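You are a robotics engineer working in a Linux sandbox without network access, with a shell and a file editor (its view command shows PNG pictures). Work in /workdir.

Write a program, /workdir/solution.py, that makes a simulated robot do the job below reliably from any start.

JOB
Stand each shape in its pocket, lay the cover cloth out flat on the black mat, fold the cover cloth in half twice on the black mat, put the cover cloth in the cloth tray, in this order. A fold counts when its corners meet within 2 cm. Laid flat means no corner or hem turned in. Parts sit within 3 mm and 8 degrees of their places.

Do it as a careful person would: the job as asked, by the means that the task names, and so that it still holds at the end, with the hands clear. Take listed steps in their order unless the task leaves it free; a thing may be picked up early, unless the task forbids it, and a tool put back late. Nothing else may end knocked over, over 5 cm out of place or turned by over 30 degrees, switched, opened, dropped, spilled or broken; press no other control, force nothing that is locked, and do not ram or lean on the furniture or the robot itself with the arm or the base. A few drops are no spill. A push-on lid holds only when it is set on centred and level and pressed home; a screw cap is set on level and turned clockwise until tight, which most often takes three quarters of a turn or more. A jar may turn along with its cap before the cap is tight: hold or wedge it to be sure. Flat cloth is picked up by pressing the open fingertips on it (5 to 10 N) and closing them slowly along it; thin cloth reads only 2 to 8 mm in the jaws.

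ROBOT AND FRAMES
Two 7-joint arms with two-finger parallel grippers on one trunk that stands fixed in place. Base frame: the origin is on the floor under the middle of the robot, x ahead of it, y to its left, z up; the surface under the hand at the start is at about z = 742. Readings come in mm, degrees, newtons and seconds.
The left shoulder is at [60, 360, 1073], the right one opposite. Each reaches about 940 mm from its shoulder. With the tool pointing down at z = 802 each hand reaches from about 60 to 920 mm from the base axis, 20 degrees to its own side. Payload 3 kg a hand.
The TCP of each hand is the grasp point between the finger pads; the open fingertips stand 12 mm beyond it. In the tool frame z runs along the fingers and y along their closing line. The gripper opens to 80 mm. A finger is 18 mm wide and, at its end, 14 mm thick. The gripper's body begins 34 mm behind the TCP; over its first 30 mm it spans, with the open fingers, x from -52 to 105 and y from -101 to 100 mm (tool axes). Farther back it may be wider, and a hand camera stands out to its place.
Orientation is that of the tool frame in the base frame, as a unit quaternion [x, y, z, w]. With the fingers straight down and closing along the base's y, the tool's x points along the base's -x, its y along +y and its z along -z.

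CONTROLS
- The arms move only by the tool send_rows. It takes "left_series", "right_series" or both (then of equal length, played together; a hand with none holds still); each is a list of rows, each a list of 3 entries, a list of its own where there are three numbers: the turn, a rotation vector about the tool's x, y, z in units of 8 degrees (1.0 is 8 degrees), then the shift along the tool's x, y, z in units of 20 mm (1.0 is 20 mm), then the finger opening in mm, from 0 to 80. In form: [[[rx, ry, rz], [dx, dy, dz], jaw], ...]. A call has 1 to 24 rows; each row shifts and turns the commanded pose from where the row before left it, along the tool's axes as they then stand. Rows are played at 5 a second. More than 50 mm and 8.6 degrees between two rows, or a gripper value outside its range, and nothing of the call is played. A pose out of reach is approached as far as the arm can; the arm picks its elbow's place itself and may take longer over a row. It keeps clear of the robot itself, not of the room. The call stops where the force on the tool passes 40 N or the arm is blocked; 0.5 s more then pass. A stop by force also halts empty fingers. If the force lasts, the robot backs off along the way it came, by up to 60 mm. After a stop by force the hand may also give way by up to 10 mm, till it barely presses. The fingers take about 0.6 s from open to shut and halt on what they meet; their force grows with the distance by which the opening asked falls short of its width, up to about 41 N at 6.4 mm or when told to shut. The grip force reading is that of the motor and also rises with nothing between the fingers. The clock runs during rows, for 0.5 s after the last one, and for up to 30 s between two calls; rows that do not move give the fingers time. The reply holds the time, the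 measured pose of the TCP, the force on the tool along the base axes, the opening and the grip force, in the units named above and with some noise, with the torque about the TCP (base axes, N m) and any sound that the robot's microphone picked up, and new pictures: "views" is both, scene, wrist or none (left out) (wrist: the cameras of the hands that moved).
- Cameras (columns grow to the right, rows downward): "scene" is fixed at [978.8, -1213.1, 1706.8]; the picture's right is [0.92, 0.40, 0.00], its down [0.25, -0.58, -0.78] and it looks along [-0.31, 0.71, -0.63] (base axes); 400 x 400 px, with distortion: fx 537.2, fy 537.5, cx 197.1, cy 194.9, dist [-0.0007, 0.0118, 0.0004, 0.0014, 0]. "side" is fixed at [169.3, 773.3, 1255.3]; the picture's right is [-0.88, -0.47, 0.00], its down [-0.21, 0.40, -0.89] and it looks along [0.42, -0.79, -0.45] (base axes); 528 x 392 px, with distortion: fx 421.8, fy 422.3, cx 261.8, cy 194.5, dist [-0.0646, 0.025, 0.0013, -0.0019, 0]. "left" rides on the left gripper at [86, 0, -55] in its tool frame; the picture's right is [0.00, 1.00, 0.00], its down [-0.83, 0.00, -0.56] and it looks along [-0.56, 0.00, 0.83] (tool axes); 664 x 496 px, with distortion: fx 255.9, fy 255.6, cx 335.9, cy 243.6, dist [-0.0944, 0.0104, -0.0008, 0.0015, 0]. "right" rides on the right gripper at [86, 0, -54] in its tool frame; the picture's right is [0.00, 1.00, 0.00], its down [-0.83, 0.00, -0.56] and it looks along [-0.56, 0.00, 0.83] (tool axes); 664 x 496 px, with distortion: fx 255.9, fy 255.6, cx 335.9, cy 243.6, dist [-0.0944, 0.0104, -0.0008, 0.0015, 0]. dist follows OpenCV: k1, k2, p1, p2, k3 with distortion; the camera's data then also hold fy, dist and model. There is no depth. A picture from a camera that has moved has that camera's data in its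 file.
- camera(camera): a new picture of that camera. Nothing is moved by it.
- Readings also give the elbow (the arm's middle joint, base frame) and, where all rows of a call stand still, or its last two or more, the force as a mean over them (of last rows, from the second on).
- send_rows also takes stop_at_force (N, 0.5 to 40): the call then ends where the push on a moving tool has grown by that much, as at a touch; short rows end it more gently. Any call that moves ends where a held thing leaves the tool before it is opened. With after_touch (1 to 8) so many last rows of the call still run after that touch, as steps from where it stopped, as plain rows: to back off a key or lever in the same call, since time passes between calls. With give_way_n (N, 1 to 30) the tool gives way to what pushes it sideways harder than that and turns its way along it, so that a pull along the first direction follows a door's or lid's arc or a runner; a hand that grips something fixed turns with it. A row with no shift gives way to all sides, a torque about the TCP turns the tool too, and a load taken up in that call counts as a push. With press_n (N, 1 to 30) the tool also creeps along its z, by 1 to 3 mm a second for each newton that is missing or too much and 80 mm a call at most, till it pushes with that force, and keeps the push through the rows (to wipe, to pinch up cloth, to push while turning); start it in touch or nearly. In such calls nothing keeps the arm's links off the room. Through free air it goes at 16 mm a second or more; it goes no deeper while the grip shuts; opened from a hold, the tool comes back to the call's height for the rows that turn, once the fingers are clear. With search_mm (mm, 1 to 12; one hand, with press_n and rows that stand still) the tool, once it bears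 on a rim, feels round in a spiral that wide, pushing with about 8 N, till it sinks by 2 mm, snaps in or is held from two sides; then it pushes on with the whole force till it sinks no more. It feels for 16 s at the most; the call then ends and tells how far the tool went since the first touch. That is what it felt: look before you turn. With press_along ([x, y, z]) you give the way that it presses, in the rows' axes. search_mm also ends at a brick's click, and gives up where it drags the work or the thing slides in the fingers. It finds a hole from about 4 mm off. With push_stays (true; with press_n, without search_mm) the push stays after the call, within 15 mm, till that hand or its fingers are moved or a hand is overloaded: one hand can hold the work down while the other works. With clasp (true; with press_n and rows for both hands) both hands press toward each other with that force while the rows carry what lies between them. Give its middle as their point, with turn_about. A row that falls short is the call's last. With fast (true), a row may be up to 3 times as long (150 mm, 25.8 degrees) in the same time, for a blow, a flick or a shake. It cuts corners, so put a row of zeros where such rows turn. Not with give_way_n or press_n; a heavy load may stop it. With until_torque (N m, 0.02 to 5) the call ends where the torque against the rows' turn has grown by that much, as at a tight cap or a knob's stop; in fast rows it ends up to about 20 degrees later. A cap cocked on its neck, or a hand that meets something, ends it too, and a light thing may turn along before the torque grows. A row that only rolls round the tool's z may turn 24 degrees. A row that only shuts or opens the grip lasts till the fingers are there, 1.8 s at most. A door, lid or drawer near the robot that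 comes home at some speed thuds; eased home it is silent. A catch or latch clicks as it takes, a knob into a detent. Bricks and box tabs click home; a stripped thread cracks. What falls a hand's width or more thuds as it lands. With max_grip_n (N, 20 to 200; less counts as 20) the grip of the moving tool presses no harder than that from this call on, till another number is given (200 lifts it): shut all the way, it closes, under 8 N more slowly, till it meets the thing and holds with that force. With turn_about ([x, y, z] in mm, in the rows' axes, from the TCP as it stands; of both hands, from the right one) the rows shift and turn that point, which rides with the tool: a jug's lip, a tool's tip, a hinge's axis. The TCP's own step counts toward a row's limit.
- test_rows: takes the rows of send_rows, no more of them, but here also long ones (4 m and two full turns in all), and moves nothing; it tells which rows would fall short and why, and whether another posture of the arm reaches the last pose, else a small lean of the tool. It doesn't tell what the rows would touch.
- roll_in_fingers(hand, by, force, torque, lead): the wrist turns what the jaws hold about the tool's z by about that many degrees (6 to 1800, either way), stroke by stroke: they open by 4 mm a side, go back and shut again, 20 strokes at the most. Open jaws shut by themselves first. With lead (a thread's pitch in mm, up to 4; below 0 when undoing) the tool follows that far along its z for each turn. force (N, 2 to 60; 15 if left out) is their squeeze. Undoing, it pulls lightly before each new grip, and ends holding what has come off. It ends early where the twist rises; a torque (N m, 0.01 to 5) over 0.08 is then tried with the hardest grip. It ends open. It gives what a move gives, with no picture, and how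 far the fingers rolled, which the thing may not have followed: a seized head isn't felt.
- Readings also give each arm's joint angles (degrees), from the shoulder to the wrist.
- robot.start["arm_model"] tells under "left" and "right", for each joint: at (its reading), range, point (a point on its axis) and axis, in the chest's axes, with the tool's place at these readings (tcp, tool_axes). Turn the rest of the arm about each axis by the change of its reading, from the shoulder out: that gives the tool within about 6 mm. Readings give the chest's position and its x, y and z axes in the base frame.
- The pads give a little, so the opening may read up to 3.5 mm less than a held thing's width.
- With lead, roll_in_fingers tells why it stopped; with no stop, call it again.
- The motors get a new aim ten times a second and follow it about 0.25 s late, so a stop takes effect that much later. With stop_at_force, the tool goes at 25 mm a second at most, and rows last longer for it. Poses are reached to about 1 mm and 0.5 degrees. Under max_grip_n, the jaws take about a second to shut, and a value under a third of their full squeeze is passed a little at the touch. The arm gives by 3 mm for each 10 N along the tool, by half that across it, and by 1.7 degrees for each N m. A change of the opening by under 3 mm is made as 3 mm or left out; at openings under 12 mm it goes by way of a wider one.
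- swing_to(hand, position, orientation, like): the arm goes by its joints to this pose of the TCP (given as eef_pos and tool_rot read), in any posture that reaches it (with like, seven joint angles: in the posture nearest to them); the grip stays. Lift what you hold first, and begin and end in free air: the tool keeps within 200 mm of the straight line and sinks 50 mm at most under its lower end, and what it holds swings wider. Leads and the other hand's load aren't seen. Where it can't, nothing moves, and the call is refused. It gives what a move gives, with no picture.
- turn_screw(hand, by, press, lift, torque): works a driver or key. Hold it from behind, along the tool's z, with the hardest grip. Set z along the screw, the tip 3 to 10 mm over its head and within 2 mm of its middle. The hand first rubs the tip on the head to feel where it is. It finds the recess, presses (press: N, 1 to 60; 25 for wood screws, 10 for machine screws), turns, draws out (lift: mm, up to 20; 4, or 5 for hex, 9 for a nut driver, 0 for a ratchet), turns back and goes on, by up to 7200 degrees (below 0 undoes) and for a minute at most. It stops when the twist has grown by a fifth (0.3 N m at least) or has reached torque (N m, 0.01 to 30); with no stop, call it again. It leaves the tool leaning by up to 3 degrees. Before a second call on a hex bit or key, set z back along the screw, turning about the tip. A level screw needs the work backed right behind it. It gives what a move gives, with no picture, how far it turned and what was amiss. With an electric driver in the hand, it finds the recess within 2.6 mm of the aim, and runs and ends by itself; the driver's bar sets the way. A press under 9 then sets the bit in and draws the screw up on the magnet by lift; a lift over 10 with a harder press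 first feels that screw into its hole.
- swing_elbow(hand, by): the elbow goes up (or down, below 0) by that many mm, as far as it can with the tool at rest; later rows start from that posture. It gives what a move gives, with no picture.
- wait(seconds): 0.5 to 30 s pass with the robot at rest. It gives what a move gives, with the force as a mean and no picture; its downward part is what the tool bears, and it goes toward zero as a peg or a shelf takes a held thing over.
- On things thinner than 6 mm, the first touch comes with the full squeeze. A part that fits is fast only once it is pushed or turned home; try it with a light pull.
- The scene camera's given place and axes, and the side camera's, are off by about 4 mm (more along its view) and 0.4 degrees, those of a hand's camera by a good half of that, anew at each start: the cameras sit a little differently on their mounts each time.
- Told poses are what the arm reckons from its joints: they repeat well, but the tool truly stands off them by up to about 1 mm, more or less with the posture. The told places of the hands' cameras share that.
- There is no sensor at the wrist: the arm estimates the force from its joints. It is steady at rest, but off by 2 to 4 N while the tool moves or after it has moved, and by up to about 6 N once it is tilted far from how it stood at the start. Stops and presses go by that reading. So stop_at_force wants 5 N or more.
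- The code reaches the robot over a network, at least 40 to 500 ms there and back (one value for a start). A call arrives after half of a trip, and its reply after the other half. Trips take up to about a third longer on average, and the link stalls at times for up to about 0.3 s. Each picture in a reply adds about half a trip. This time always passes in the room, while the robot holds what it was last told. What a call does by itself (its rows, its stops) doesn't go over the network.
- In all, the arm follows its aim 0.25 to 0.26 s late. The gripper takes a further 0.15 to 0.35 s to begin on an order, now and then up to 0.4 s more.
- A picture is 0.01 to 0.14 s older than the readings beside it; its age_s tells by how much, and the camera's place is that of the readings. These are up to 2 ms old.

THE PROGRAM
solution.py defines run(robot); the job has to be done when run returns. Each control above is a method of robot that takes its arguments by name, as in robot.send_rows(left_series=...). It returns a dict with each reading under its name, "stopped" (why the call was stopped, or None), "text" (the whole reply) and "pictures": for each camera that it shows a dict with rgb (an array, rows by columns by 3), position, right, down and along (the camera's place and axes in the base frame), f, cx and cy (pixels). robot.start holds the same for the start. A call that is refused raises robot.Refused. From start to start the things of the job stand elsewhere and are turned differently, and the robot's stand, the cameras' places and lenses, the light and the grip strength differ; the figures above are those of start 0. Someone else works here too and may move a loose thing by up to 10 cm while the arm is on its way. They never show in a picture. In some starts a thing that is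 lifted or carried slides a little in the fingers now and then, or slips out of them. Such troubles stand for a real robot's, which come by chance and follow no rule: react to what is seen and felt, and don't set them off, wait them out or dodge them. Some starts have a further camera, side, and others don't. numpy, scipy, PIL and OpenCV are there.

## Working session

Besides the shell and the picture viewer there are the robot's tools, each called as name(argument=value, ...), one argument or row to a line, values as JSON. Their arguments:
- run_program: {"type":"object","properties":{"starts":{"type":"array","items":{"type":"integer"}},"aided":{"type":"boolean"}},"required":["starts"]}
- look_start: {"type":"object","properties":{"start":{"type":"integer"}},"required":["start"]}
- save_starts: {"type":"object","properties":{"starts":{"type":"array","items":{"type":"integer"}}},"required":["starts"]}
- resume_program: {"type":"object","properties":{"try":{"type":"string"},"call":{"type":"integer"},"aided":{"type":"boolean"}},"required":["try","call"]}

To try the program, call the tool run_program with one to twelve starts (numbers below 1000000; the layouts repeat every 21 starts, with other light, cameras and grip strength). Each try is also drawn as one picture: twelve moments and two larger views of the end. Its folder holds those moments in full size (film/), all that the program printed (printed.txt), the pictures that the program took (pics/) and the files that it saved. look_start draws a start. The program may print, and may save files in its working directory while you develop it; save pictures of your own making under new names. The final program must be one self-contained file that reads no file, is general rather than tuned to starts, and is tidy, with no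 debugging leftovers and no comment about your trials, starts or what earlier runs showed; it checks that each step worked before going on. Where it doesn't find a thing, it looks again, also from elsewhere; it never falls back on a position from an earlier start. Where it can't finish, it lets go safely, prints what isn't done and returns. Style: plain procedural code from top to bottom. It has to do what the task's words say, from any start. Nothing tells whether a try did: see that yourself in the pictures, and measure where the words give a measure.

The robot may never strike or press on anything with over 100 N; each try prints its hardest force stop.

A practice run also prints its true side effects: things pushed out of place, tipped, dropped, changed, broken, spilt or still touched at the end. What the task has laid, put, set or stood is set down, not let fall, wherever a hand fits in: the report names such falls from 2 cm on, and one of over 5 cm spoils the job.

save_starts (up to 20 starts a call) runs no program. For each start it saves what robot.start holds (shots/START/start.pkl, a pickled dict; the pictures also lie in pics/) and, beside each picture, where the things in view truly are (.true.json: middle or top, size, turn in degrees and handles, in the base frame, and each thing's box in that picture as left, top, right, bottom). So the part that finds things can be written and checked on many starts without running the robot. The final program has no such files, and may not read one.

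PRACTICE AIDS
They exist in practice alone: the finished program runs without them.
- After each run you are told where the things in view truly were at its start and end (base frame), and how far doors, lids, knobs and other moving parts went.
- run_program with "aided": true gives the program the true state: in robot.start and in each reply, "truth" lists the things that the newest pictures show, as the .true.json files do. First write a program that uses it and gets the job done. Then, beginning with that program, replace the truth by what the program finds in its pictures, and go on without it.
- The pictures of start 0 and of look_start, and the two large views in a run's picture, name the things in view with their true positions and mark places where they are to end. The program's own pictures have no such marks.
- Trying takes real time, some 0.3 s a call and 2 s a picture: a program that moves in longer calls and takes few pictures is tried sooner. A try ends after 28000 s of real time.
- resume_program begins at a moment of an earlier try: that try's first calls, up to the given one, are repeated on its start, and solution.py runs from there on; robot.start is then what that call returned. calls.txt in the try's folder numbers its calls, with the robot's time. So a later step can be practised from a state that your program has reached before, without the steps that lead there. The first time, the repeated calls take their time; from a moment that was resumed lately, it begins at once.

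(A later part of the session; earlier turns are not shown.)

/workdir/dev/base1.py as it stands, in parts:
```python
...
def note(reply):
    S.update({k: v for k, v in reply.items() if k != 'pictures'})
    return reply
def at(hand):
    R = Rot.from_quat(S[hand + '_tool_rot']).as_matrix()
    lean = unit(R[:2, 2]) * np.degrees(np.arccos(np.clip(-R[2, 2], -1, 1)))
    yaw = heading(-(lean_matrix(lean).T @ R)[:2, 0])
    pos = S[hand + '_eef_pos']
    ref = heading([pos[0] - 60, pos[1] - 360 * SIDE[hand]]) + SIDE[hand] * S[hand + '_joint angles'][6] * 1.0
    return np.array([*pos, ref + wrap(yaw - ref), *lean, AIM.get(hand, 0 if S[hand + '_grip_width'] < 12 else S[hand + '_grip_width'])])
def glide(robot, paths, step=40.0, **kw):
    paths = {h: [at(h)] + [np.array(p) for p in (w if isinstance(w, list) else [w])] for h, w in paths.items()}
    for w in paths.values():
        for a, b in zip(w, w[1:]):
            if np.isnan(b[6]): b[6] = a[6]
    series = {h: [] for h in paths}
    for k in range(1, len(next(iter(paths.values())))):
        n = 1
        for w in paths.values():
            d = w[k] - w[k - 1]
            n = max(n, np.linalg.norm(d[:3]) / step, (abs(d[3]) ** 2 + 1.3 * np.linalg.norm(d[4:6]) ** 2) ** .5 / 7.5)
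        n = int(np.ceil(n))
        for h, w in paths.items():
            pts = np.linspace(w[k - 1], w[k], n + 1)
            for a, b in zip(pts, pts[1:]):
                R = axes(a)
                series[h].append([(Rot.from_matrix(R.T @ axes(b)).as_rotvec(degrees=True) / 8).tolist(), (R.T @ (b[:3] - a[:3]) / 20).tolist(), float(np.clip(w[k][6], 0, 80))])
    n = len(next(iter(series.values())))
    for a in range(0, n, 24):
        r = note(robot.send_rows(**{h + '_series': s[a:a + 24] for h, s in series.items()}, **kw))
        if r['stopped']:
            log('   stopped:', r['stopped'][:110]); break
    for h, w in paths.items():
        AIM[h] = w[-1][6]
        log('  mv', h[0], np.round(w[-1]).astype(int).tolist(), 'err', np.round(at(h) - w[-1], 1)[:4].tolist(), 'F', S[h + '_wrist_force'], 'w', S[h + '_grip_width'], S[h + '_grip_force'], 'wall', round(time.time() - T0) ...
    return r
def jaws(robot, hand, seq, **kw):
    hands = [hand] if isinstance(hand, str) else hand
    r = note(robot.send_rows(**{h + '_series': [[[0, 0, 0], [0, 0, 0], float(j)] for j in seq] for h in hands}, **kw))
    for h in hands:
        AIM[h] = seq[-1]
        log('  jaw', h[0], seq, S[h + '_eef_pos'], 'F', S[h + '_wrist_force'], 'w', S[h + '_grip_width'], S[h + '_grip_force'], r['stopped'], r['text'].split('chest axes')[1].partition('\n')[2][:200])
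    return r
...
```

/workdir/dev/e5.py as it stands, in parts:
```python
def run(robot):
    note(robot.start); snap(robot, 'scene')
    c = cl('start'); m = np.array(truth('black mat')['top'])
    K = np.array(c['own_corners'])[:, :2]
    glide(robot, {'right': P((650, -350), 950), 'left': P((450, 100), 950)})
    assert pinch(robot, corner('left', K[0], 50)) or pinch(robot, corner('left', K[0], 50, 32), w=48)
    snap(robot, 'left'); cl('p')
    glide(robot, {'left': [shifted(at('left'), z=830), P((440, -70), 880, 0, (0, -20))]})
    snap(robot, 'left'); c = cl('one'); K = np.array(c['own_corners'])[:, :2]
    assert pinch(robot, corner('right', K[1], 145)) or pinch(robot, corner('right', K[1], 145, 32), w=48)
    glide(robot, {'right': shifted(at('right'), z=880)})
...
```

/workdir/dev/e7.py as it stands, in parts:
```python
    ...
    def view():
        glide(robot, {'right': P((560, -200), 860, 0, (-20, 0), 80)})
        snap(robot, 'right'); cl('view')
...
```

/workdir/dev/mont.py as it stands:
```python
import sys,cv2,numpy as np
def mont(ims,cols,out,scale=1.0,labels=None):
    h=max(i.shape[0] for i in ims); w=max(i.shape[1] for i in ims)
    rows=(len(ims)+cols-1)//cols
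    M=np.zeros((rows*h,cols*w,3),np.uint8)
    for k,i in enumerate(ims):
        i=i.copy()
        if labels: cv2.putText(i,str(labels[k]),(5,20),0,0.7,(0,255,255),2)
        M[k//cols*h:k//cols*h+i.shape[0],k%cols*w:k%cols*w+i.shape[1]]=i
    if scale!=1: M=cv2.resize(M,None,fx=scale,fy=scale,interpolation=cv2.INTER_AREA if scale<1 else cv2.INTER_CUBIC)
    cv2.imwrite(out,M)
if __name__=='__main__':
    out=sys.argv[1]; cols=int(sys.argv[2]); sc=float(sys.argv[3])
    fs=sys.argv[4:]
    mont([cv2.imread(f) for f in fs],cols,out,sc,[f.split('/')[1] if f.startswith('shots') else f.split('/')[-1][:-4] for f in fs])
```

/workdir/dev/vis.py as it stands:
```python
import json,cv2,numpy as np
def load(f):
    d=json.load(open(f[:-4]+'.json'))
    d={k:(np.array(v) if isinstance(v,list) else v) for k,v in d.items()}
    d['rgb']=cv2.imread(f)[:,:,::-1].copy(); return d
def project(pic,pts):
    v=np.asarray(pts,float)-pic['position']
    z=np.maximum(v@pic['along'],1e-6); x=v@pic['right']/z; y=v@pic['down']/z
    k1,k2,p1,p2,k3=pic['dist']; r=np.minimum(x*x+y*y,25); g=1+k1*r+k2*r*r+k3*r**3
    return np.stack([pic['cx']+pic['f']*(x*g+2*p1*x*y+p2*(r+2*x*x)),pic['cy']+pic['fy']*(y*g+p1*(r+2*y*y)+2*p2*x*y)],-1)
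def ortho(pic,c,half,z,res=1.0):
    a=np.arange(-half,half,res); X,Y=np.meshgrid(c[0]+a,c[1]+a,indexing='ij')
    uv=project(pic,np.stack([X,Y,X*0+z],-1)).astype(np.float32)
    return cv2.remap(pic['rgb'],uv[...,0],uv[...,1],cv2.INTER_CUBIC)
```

View /workdir/out/m1.png

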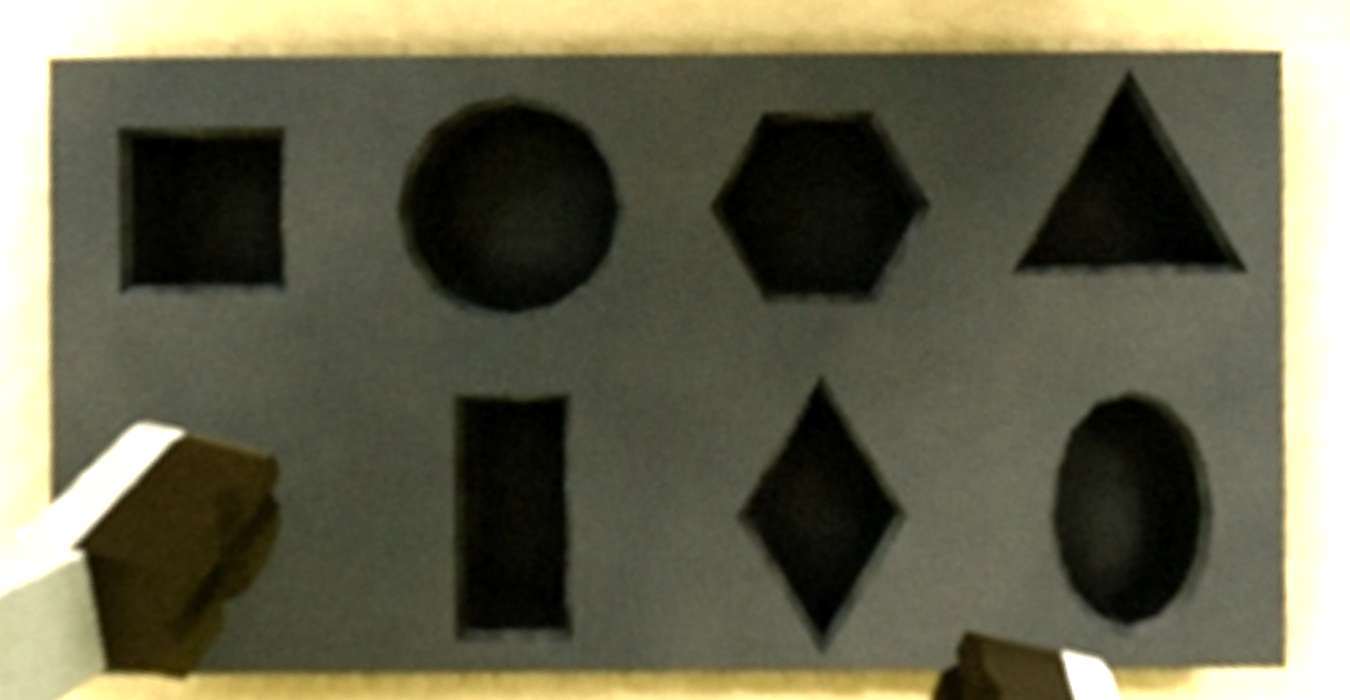

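```bash
mkdir -p /workdir/src && cd /workdir && cat > src/a_base.py <<'E'
"""Stands eight shapes in their pockets, lays the cloth flat, folds it twice and puts it in the tray.

Lengths are in mm and angles in degrees, in the base frame. A pose is the array
[x, y, z, yaw, lean_x, lean_y, jaw]: yaw is the heading in which the hand's camera faces, and lean is
how far the fingers point away from straight down, as a vector in the plane of the table.
"""
import itertools

import cv2
import numpy as np
from scipy.optimize import least_squares
from scipy.spatial.transform import Rotation
import time, pickle, traceback  #D

HANDS = ("left", "right")
SIDE = {"left": 1.0, "right": -1.0}
OTHER = {"left": "right", "right": "left"}
TABLE_Z = 740.0
MAT_Z = 742.0
MAT_HALF = 218.0

READINGS = {}                                       # the robot's latest readings
ASKED_JAW = {}                                      # the opening last asked of each hand
MOUNT = {hand: np.zeros(6) for hand in HANDS}       # turn and shift of each camera on its mount
PLACES = {}                                         # where things were last seen


class Trouble(Exception):
    """A step did not work out."""


DEV = {'t0': time.time(), 'n': 0}  #D
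def log(*a):  #D
    if 'file' not in DEV: DEV['file'] = open('log.txt', 'w'); np.set_printoptions(precision=1, suppress=True, linewidth=250)  #D
    print('%6.1f %4d #%d' % (READINGS.get('t', 0), time.time() - DEV['t0'], DEV['n'] - 1), *[str(x).replace('\n', '') for x in a], file=DEV['file'], flush=True)  #D
def truth(name):  #D
    return next((t for t in READINGS.get('truth') or [] if t['name'] == name), {})  #D
# ---------------------------------------------------------------- geometry

def norm(vector):
    return float(np.linalg.norm(vector))


def unit(vector):
    return np.asarray(vector, float) / max(norm(vector), 1e-9)


def wrap(angle, period=360.0):
    return (angle + period / 2) % period - period / 2


def heading(vector):
    return float(np.degrees(np.arctan2(vector[1], vector[0])))


def toward(angle):
    return np.stack([np.cos(np.radians(angle)), np.sin(np.radians(angle))], -1)


def placed(points, place):
    """Points of a thing's own plane, with the thing at place = (x, y, yaw)."""
    return np.asarray(points, float) @ np.array([toward(place[2]), toward(place[2] + 90)]) + place[:2]


def at_height(points, z):
    points = np.asarray(points, float)
    return np.concatenate([points, np.full(points.shape[:-1] + (1,), z)], -1)


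def rectangle(half_x, half_y):
    return np.array([[half_x, half_y], [-half_x, half_y], [-half_x, -half_y], [half_x, -half_y]], float)


def hull(points):
    return cv2.convexHull(np.asarray(points, np.float32))[:, 0].astype(float)


def side_normals(polygon):
    """Outward normals of the sides of a counter-clockwise polygon."""
    sides = np.roll(polygon, -1, 0) - polygon
    return sides[:, ::-1] * [1, -1] / np.linalg.norm(sides, axis=1, keepdims=True)


def along_sides(polygon, spacing):
    """Points spread along a polygon's sides, and their outward normals."""
    points, normals = [], []
    for start, end, normal in zip(polygon, np.roll(polygon, -1, 0), side_normals(polygon)):
        count = max(1, round(norm(end - start) / spacing))
        points += [start + (end - start) * (k + 0.5) / count for k in range(count)]
        normals += [normal] * count
    return np.array(points), np.array(normals)


def gap_between(first, second):
    """The room between two convex polygons; below zero where they overlap."""
    ways = np.vstack([side_normals(first), -side_normals(second)]).T
    return float(((second @ ways).min(0) - (first @ ways).max(0)).max())


# ---------------------------------------------------------------- moving

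def pose(xy, z, yaw=0.0, lean=(0, 0), jaw=np.nan):
    return np.array([xy[0], xy[1], z, yaw, lean[0], lean[1], jaw], float)


def shifted(start, by=(0, 0), z=None, up=0.0, jaw=np.nan):
    return pose(start[:2] + by, (start[2] if z is None else z) + up, start[3], start[4:6], jaw)


def lean_matrix(lean):
    return Rotation.from_rotvec([lean[1], -lean[0], 0], degrees=True).as_matrix()


def tool_axes(target):
    spin = Rotation.from_euler("z", target[3], degrees=True).as_matrix()
    return lean_matrix(target[4:6]) @ spin @ np.diag([-1.0, 1.0, -1.0])


def shoulder(hand):
    return np.array([60.0, 360.0 * SIDE[hand], 1073.0])


def outward(hand, xy):
    return unit(np.asarray(xy[:2]) - shoulder(hand)[:2])


def easy_yaw(hand, xy):
    """The yaw in the middle of the wrist's range at this place."""
    return heading(outward(hand, xy)) - 45 * SIDE[hand]


def wrist_yaw(hand, yaw, xy):
    """The yaw within the wrist's range that comes nearest to this heading."""
    middle = easy_yaw(hand, xy)
    return middle + float(np.clip(wrap(yaw - middle), -150, 150))


def spare_reach(hand, target):
    """How much farther the arm could stretch at this pose."""
    fingers = tool_axes(target)[:, 2]
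    arm = target[:3] - 207 * fingers - shoulder(hand)
    along = arm @ fingers
    return 712 - float(np.hypot(along, norm(arm - along * fingers) - 88))


def note(reply):
    READINGS.update(reply)
    DEV['n'] += 1  #D
    return reply


def where(hand):
    axes = Rotation.from_quat(READINGS[hand + "_tool_rot"]).as_matrix()
    position = READINGS[hand + "_eef_pos"]
    lean = unit(axes[:2, 2]) * np.degrees(np.arccos(np.clip(-axes[2, 2], -1, 1)))
    yaw = heading(-(lean_matrix(lean).T @ axes)[:2, 0])
    by_joint = heading(outward(hand, position)) + SIDE[hand] * READINGS[hand + "_joint angles"][6]
    return pose(position, position[2], by_joint + wrap(yaw - by_joint), lean, ASKED_JAW.get(hand, opening(hand)))


def opening(hand):
    return float(np.clip(READINGS[hand + "_grip_width"], 0, 80))


def move(robot, paths, step=45.0, **options):
    """Leads each hand through its poses, the hands in step with each other. Tells whether all arrived."""
    paths = {hand: np.vstack([where(hand), path]) for hand, path in paths.items()}
    turn_step = 22.0 if options.get("fast") else 7.8
    rows = {hand: [] for hand in paths}
    for leg in range(1, len(next(iter(paths.values())))):
        changes = [path[leg] - path[leg - 1] for path in paths.values()]
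        count = int(max(max(norm(change[:3]) / step, norm(change[3:6] * [1, 1.15, 1.15]) / turn_step)
                        for change in changes)) + 1
        for hand, path in paths.items():
            if np.isnan(path[leg, 6]):
                path[leg, 6] = path[leg - 1, 6]
            between = np.linspace(path[leg - 1], path[leg], count + 1)
            for before, after in zip(between, between[1:]):
                to_tool = tool_axes(before).T
                turn = Rotation.from_matrix(to_tool @ tool_axes(after)).as_rotvec(degrees=True)
                shift = to_tool @ (after[:3] - before[:3])
                rows[hand].append([(turn / 8).tolist(), (shift / 20).tolist(), float(path[leg, 6])])
    for first in range(0, len(next(iter(rows.values()))), 24):
        series = {hand + "_series": rows[hand][first:first + 24] for hand in paths}
        if note(robot.send_rows(**series, **options))["stopped"]:
            log('   stopped:', READINGS['stopped'][:120])  #D
            break
    ASKED_JAW.update({hand: path[-1, 6] for hand, path in paths.items()})
    misses = [where(hand) - path[-1] for hand, path in paths.items()]
    for (h, w), m in zip(paths.items(), misses): log('  mv', h[0], np.round(w[-1]).astype(int).tolist(), 'err', m[:6], 'F', READINGS[h + '_wrist_force'], 'w', opening(h), READINGS[h + '_grip_force'], 'q', np.round(READINGS[h + '_joint angles']).astype(int).tolist(), READINGS['text'].split('chest axes')[1].partition('\n')[2][:300], READINGS['text'][:200] if norm(m[:3]) > 8 and not READINGS['stopped'] else '')  #D
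    return not READINGS["stopped"] and all(norm(miss[:3]) < 8 and norm(miss[3:6]) < 4 for miss in misses)


def go(robot, paths, step=45.0, **options):
    """A move that has to arrive."""
    if not move(robot, paths, step, **options):
        raise Trouble("a hand did not get to its place")


def travel(robot, hand, target):
    """Takes a hand through free air, rising first and sinking last; by its joints if need be."""
    start = where(hand)
    top = max(start[2], target[2])
    path = [shifted(start, z=min(top, max(start[2], 850))), shifted(target, z=min(top, max(target[2], 850))), target]
    if move(robot, {hand: path}):
        return
    try:
        note(robot.swing_to(hand=hand, position=path[1][:3].tolist(),
                            orientation=Rotation.from_matrix(tool_axes(target)).as_quat().tolist()))
    except robot.Refused as refusal:
        raise Trouble("a hand cannot get to its place") from refusal
    log('SWUNG', hand, where(hand))  #D
    last = target.copy()
    last[3] = where(hand)[3] + wrap(target[3] - where(hand)[3])
    go(robot, {hand: last})


def hold_still(robot, hands, jaws, **options):
    """Rows that only set the fingers' opening."""
    rows = [[[0, 0, 0], [0, 0, 0], float(jaw)] for jaw in jaws]
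    note(robot.send_rows(**{hand + "_series": rows for hand in hands}, **options))
    ASKED_JAW.update({hand: float(jaws[-1]) for hand in hands})
    for h in hands: log('  jaw', h[0], jaws, READINGS[h + '_eef_pos'], 'F', READINGS[h + '_wrist_force'], 'w', opening(h), READINGS[h + '_grip_force'], READINGS['stopped'] or '', READINGS['text'].split('chest axes')[1].partition('\n')[2][:300])  #D


def stand_aside(robot, hand):
    rest = pose((430, 430 * SIDE[hand]), 1000)
    if norm((where(hand) - rest)[:3]) > 30:
        travel(robot, hand, rest)


# ---------------------------------------------------------------- seeing

def camera_frame(picture, mount=None):
    """The camera's place and its axes (right, down, along), set right by how it sits on its mount."""
    mount = MOUNT[picture["hand"]] if mount is None else mount
    axes = np.array([picture["right"], picture["down"], picture["along"]], float).T
    return picture["position"] + axes @ mount[3:], axes @ Rotation.from_rotvec(mount[:3], degrees=True).as_matrix()


def to_rays(picture, points, mount=None):
    """Points of the room as the pinhole camera sees them, at unit depth."""
    origin, axes = camera_frame(picture, mount)
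    local = (points - origin) @ axes
    return local[..., :2] / np.maximum(local[..., 2:], 1e-3)


def to_pixels(picture, points):
    x, y = np.moveaxis(np.clip(to_rays(picture, points), -4, 4), -1, 0)
    k1, k2, p1, p2, k3 = picture["dist"]
    r = x * x + y * y
    gain = 1 + r * (k1 + r * (k2 + r * k3))
    return np.stack([picture["cx"] + picture["f"] * (x * gain + 2 * p1 * x * y + p2 * (r + 2 * x * x)),
                     picture["cy"] + picture["fy"] * (y * gain + 2 * p2 * x * y + p1 * (r + 2 * y * y))], -1)


def pixel_rays(picture, pixels):
    lens = np.array([[picture["f"], 0, picture["cx"]], [0, picture["fy"], picture["cy"]], [0, 0, 1]])
    return cv2.undistortPointsIter(np.asarray(pixels, float).reshape(-1, 1, 2), lens, np.array(picture["dist"], float),
                                   None, None, (cv2.TERM_CRITERIA_COUNT, 25, 0))[:, 0]


def onto_plane(picture, rays, z, mount=None):
    origin, axes = camera_frame(picture, mount)
    ways = at_height(rays, 1.0) @ axes.T
    return origin[:2] + ways[..., :2] * (z - origin[2]) / np.minimum(ways[..., 2:], -1e-3)


def prepare(picture, hand, tool):
    """Adds white-balanced colours, and a mask of what the hand's own gripper leaves in view."""
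    picture = dict(picture, hand=hand, tool=tool, position=np.array(picture["position"], float))
    rgb = cv2.GaussianBlur(np.asarray(picture["rgb"], np.float32), (0, 0), 0.7)
    height, width = rgb.shape[:2]
    gripper_white = rgb[int(0.92 * height):int(0.98 * height), int(0.3 * width):int(0.7 * width)].mean((0, 1))
    picture["colour"] = rgb * (gripper_white.mean() / gripper_white)
    picture["hsv"] = cv2.cvtColor(picture["colour"], cv2.COLOR_RGB2HSV)
    picture["grey"] = picture["colour"].mean(2)
    free = np.zeros((height, width), np.uint8)
    free[3:int(0.81 * height), 3:-3] = 1
    half = tool[6] / 2
    tip = [(x, y, z) for x in (-10, 10) for y in (half - 1, half + 16) for z in (17, -9)]
    link = [(x, y, z) for x in (-13, 13) for y, z in ((half + 3, -9), (half + 19, -9), (28, -40), (66, -36))]
    for side, part in itertools.product((-1, 1), (tip, link)):
        corners = (np.array(part) * [1, side, 1]) @ tool_axes(tool).T + tool[:3]
        cv2.fillConvexPoly(free, hull(to_pixels(picture, corners)).astype(np.int32), 0)
    picture["free"] = cv2.erode(free, np.ones((5, 5), np.uint8))
    return picture


def look(robot, hand):
    picture = note(robot.camera(camera=hand))["pictures"][hand]
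    pickle.dump((picture, hand, shifted(where(hand), jaw=opening(hand)), READINGS.get('truth'), MOUNT, PLACES), open('look%03d.pkl' % (DEV['n'] - 1), 'wb'))  #D
    return prepare(picture, hand, shifted(where(hand), jaw=opening(hand)))


def sample(picture, layer, points):
    """What a layer of the picture holds at a grid of points of the room; zero outside the picture."""
    pixels = to_pixels(picture, points).astype(np.float32)
    return cv2.remap(np.asarray(layer, np.float32), pixels[..., 0], pixels[..., 1], cv2.INTER_LINEAR)


def floor_grid(low, high, cell, z):
    """The points of a level map whose rows run along x and whose columns run along y."""
    xs, ys = np.arange(low[0], high[0], cell), np.arange(low[1], high[1], cell)
    return at_height(np.stack(np.meshgrid(xs, ys, indexing="ij"), -1), z)


def disc(radius):
    return cv2.getStructuringElement(cv2.MORPH_ELLIPSE, (2 * radius + 1, 2 * radius + 1))


def colour_mask(picture, colour):
    hue, hue_range, least_saturation = colour
    hsv = picture["hsv"]
    return ((abs(wrap(hsv[..., 0] - hue)) < hue_range) & (hsv[..., 1] > least_saturation)
            & (hsv[..., 1] * hsv[..., 2] > 14))


def peak_offsets(response, offsets):
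    """Where each row of the response peaks, and how high."""
    rows = np.arange(len(response))
    best = np.clip(response.argmax(1), 1, len(offsets) - 2)
    before, top, after = (response[rows, best + k] for k in (-1, 0, 1))
    fraction = np.clip((after - before) / np.maximum(4 * top - 2 * before - 2 * after, 1e-6), -0.5, 0.5)
    return offsets[best] + fraction * (offsets[1] - offsets[0]), top


# ---------------------------------------------------------------- the mat and the cameras' mounts

def locate_mat(pictures):
    """The middle of the dark square with light table all round it."""
    grid = floor_grid((100, -650), (1100, 450), 4.0, MAT_Z)
    dark = np.zeros(grid.shape[:2], np.float32)
    for picture in pictures:
        red = picture["colour"][..., 0]
        light = red > 0.5 * np.percentile(red[picture["free"] > 0], 92)
        dark += sample(picture, np.where(light, -1.0, 1.0) * picture["free"], grid)
    offsets = abs(np.arange(-60, 61) * 4.0)
    beyond = np.maximum.outer(offsets, offsets) - MAT_HALF
    pattern = -np.sign(beyond) * (abs(beyond) < 16)
    score = cv2.filter2D(np.clip(dark, -1, 1), -1, pattern / abs(pattern).sum(), borderType=cv2.BORDER_CONSTANT)
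    log('mat score', score.max())  #D
    if score.max() < 0.45:
        raise Trouble("the mat is not to be seen")
    return grid[np.unravel_index(score.argmax(), score.shape)][:2]


def trace_grid(picture, mat, search):
    """Finds the mat's printed lines: the rays to them, their places on the mat and their normals."""
    lines = np.array([(line, along) for line in GRID_LINES for along in np.arange(-205, 206, 10.0)])
    points = np.vstack([lines, lines[:, ::-1]])
    normals = np.repeat(np.eye(2), len(lines), 0)
    offsets = np.arange(-search - 4, search + 4.1, 0.5)
    probes = at_height(placed(points[:, None] + normals[:, None] * offsets[:, None], mat), MAT_Z)
    grey = cv2.GaussianBlur(sample(picture, picture["grey"], probes), (5, 1), 1.2)
    ridge = grey[:, 8:-8] / (np.maximum(grey[:, :-16], grey[:, 16:]) + 3)
    found, strength = peak_offsets(grey[:, 8:-8] * (ridge > 1.12), offsets[8:-8])
    plain = picture["free"] * (picture["hsv"][..., 1] * picture["hsv"][..., 2] < 16)
    seen = at_height(placed(points + normals * found[:, None], mat), MAT_Z)
    near = np.linalg.norm(seen - picture["position"], axis=1) < 1.7 * (picture["position"][2] - MAT_Z)
    good = (strength > 0) & near & (sample(picture, plain, probes).min(1) > 0.5)
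    return to_rays(picture, seen[good]), points[good], normals[good]


def grid_misfit(guess, traces):
    """Guess holds the mat's place and both mounts; the mounts are expected to be only a little off."""
    mounts = dict(zip(HANDS, guess[3:].reshape(2, 6)))
    misfits = [mount / [0.25, 0.25, 0.25, 2.5, 2.5, 3.5] for mount in mounts.values()]
    for picture, (rays, points, normals) in traces:
        seen = onto_plane(picture, rays, MAT_Z, mounts[picture["hand"]])
        misfits.append(((seen - placed(points, guess[:3])) * normals).sum(1))
    return np.concatenate(misfits)


def fit_mounts(pictures, middle):
    """Settles the mat's place and the cameras' mounts so that all pictures agree on the grid."""
    guess = np.concatenate([middle, [0], MOUNT["left"], MOUNT["right"]])
    for search in (12, 5, 2):
        traces = [(picture, trace_grid(picture, guess[:3], search)) for picture in pictures]
        guess = least_squares(grid_misfit, guess, args=(traces,), loss="soft_l1", f_scale=0.5).x
        MOUNT.update(zip(HANDS, guess[3:].reshape(2, 6)))
    log('MOUNT', np.round(guess, 2).tolist(), [len(t[1][0]) for t in traces], 'rms', np.median(abs(grid_misfit(guess, traces))), truth('black mat').get('top'))  #D
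    return guess[:2]


def study_mat(robot):
    pictures = [look(robot, hand) for hand in HANDS]
    try:
        middle = locate_mat(pictures)
    except Trouble:
        for hand in HANDS:
            travel(robot, hand, pose((600, 200 * SIDE[hand] - 80), 1100, lean=(-12, 0)))
            pictures.append(look(robot, hand))
        middle = locate_mat(pictures)
    for hand in reversed(HANDS):
        stand_aside(robot, OTHER[hand])
        for offset, yaw in (((-130, 20), 0), ((-60, 150), -80), ((0, 150), -160)):
            spot = middle + np.array(offset) * [1, SIDE[hand]]
            travel(robot, hand, pose(spot, 910, yaw * SIDE[hand]))
            pictures.append(look(robot, hand))
    PLACES["mat"] = fit_mounts(pictures, middle)
E
cat > dev/off.py <<'E'
import sys,json,glob,pickle,os
sys.path.insert(0,'/workdir/dev')
os.chdir('/workdir/out')
for f in sorted(glob.glob('/workdir/src/[a-y]_*.py')): exec(compile(open(f).read(),f,'exec'),globals())
from mont import mont
np.set_printoptions(precision=1, suppress=True, linewidth=200)
VERB=[False]
def log(*a):
    if VERB[0]: print(*a)
def start(s):
    st=pickle.load(open(f'/workdir/shots/{s}/start.pkl','rb')); note(st); ASKED_JAW.clear(); PLACES.clear()
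    for h in HANDS: MOUNT[h]=np.zeros(6)
    T={}
    for f in glob.glob(f'/workdir/shots/{s}/pics/*.true.json'):
        for t in json.load(open(f))['things']: T[t['name']]=t
    READINGS['truth']=list(T.values())
    return [prepare(st['pictures'][h],h,where(h)) for h in HANDS]
def saved(f):
    pic,h,tool,tr,m,pl=pickle.load(open(f,'rb')); MOUNT.update(m); PLACES.clear(); PLACES.update(pl); READINGS['truth']=tr
    return prepare(pic,h,tool)
def L(run,n): return saved(glob.glob(f'/workdir/runs/{run}*/look{n:03d}.pkl')[0] if not os.path.isdir(f'/workdir/runs/{run}') else f'/workdir/runs/{run}/look{n:03d}.pkl')
def bgr(p,g=1.0): return np.ascontiguousarray(np.clip(np.asarray(p['rgb'])[:,:,::-1]*g,0,255).astype(np.uint8))
E
cat > dev/t1.py <<'E'
exec(open('/workdir/dev/off.py').read())
errs=[]
for s in range(40):
    P=start(s); errs.append(locate_mat(P)-truth('black mat')['top'][:2])
print(np.abs(errs).max(0))
prof=[0,0]
for s in range(40):
    P=start(s); m=np.array(truth('black mat')['top'][:2])
    g=floor_grid(m-230,m+230.1,1,742)
    for p in P:
        v=sample(p,p['grey'],g); prof[0]+=np.median(v,1); prof[1]+=np.median(v,0)
from scipy.signal import find_peaks
for q in prof: print(find_peaks(q,prominence=150)[0]-230)
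ims=[]
for p in start(3):
    i=bgr(p); i[p['free']==0,2]=200; ims.append(i)
import vis
for f,w in (('028_start5/pics/154_right.png',4),('028_start5/pics/163_right.png',30)):
    q=vis.load('/workdir/runs/'+f); p=start(3)[1]; t=p['tool'].copy(); t[6]=w; p=prepare(dict(p,rgb=q['rgb']),'right',t); i=bgr(p); i[p['free']==0,2]=200; ims.append(i)
mont(ims,4,'m1.png',0.6)
E
python3 dev/t1.py
```

```text
[6. 4.]
[-226 -180 -140 -100  -60  -21   19   59   99  139  179]
[-180 -140 -100  -61  -21   18   59   99  139  179]
```

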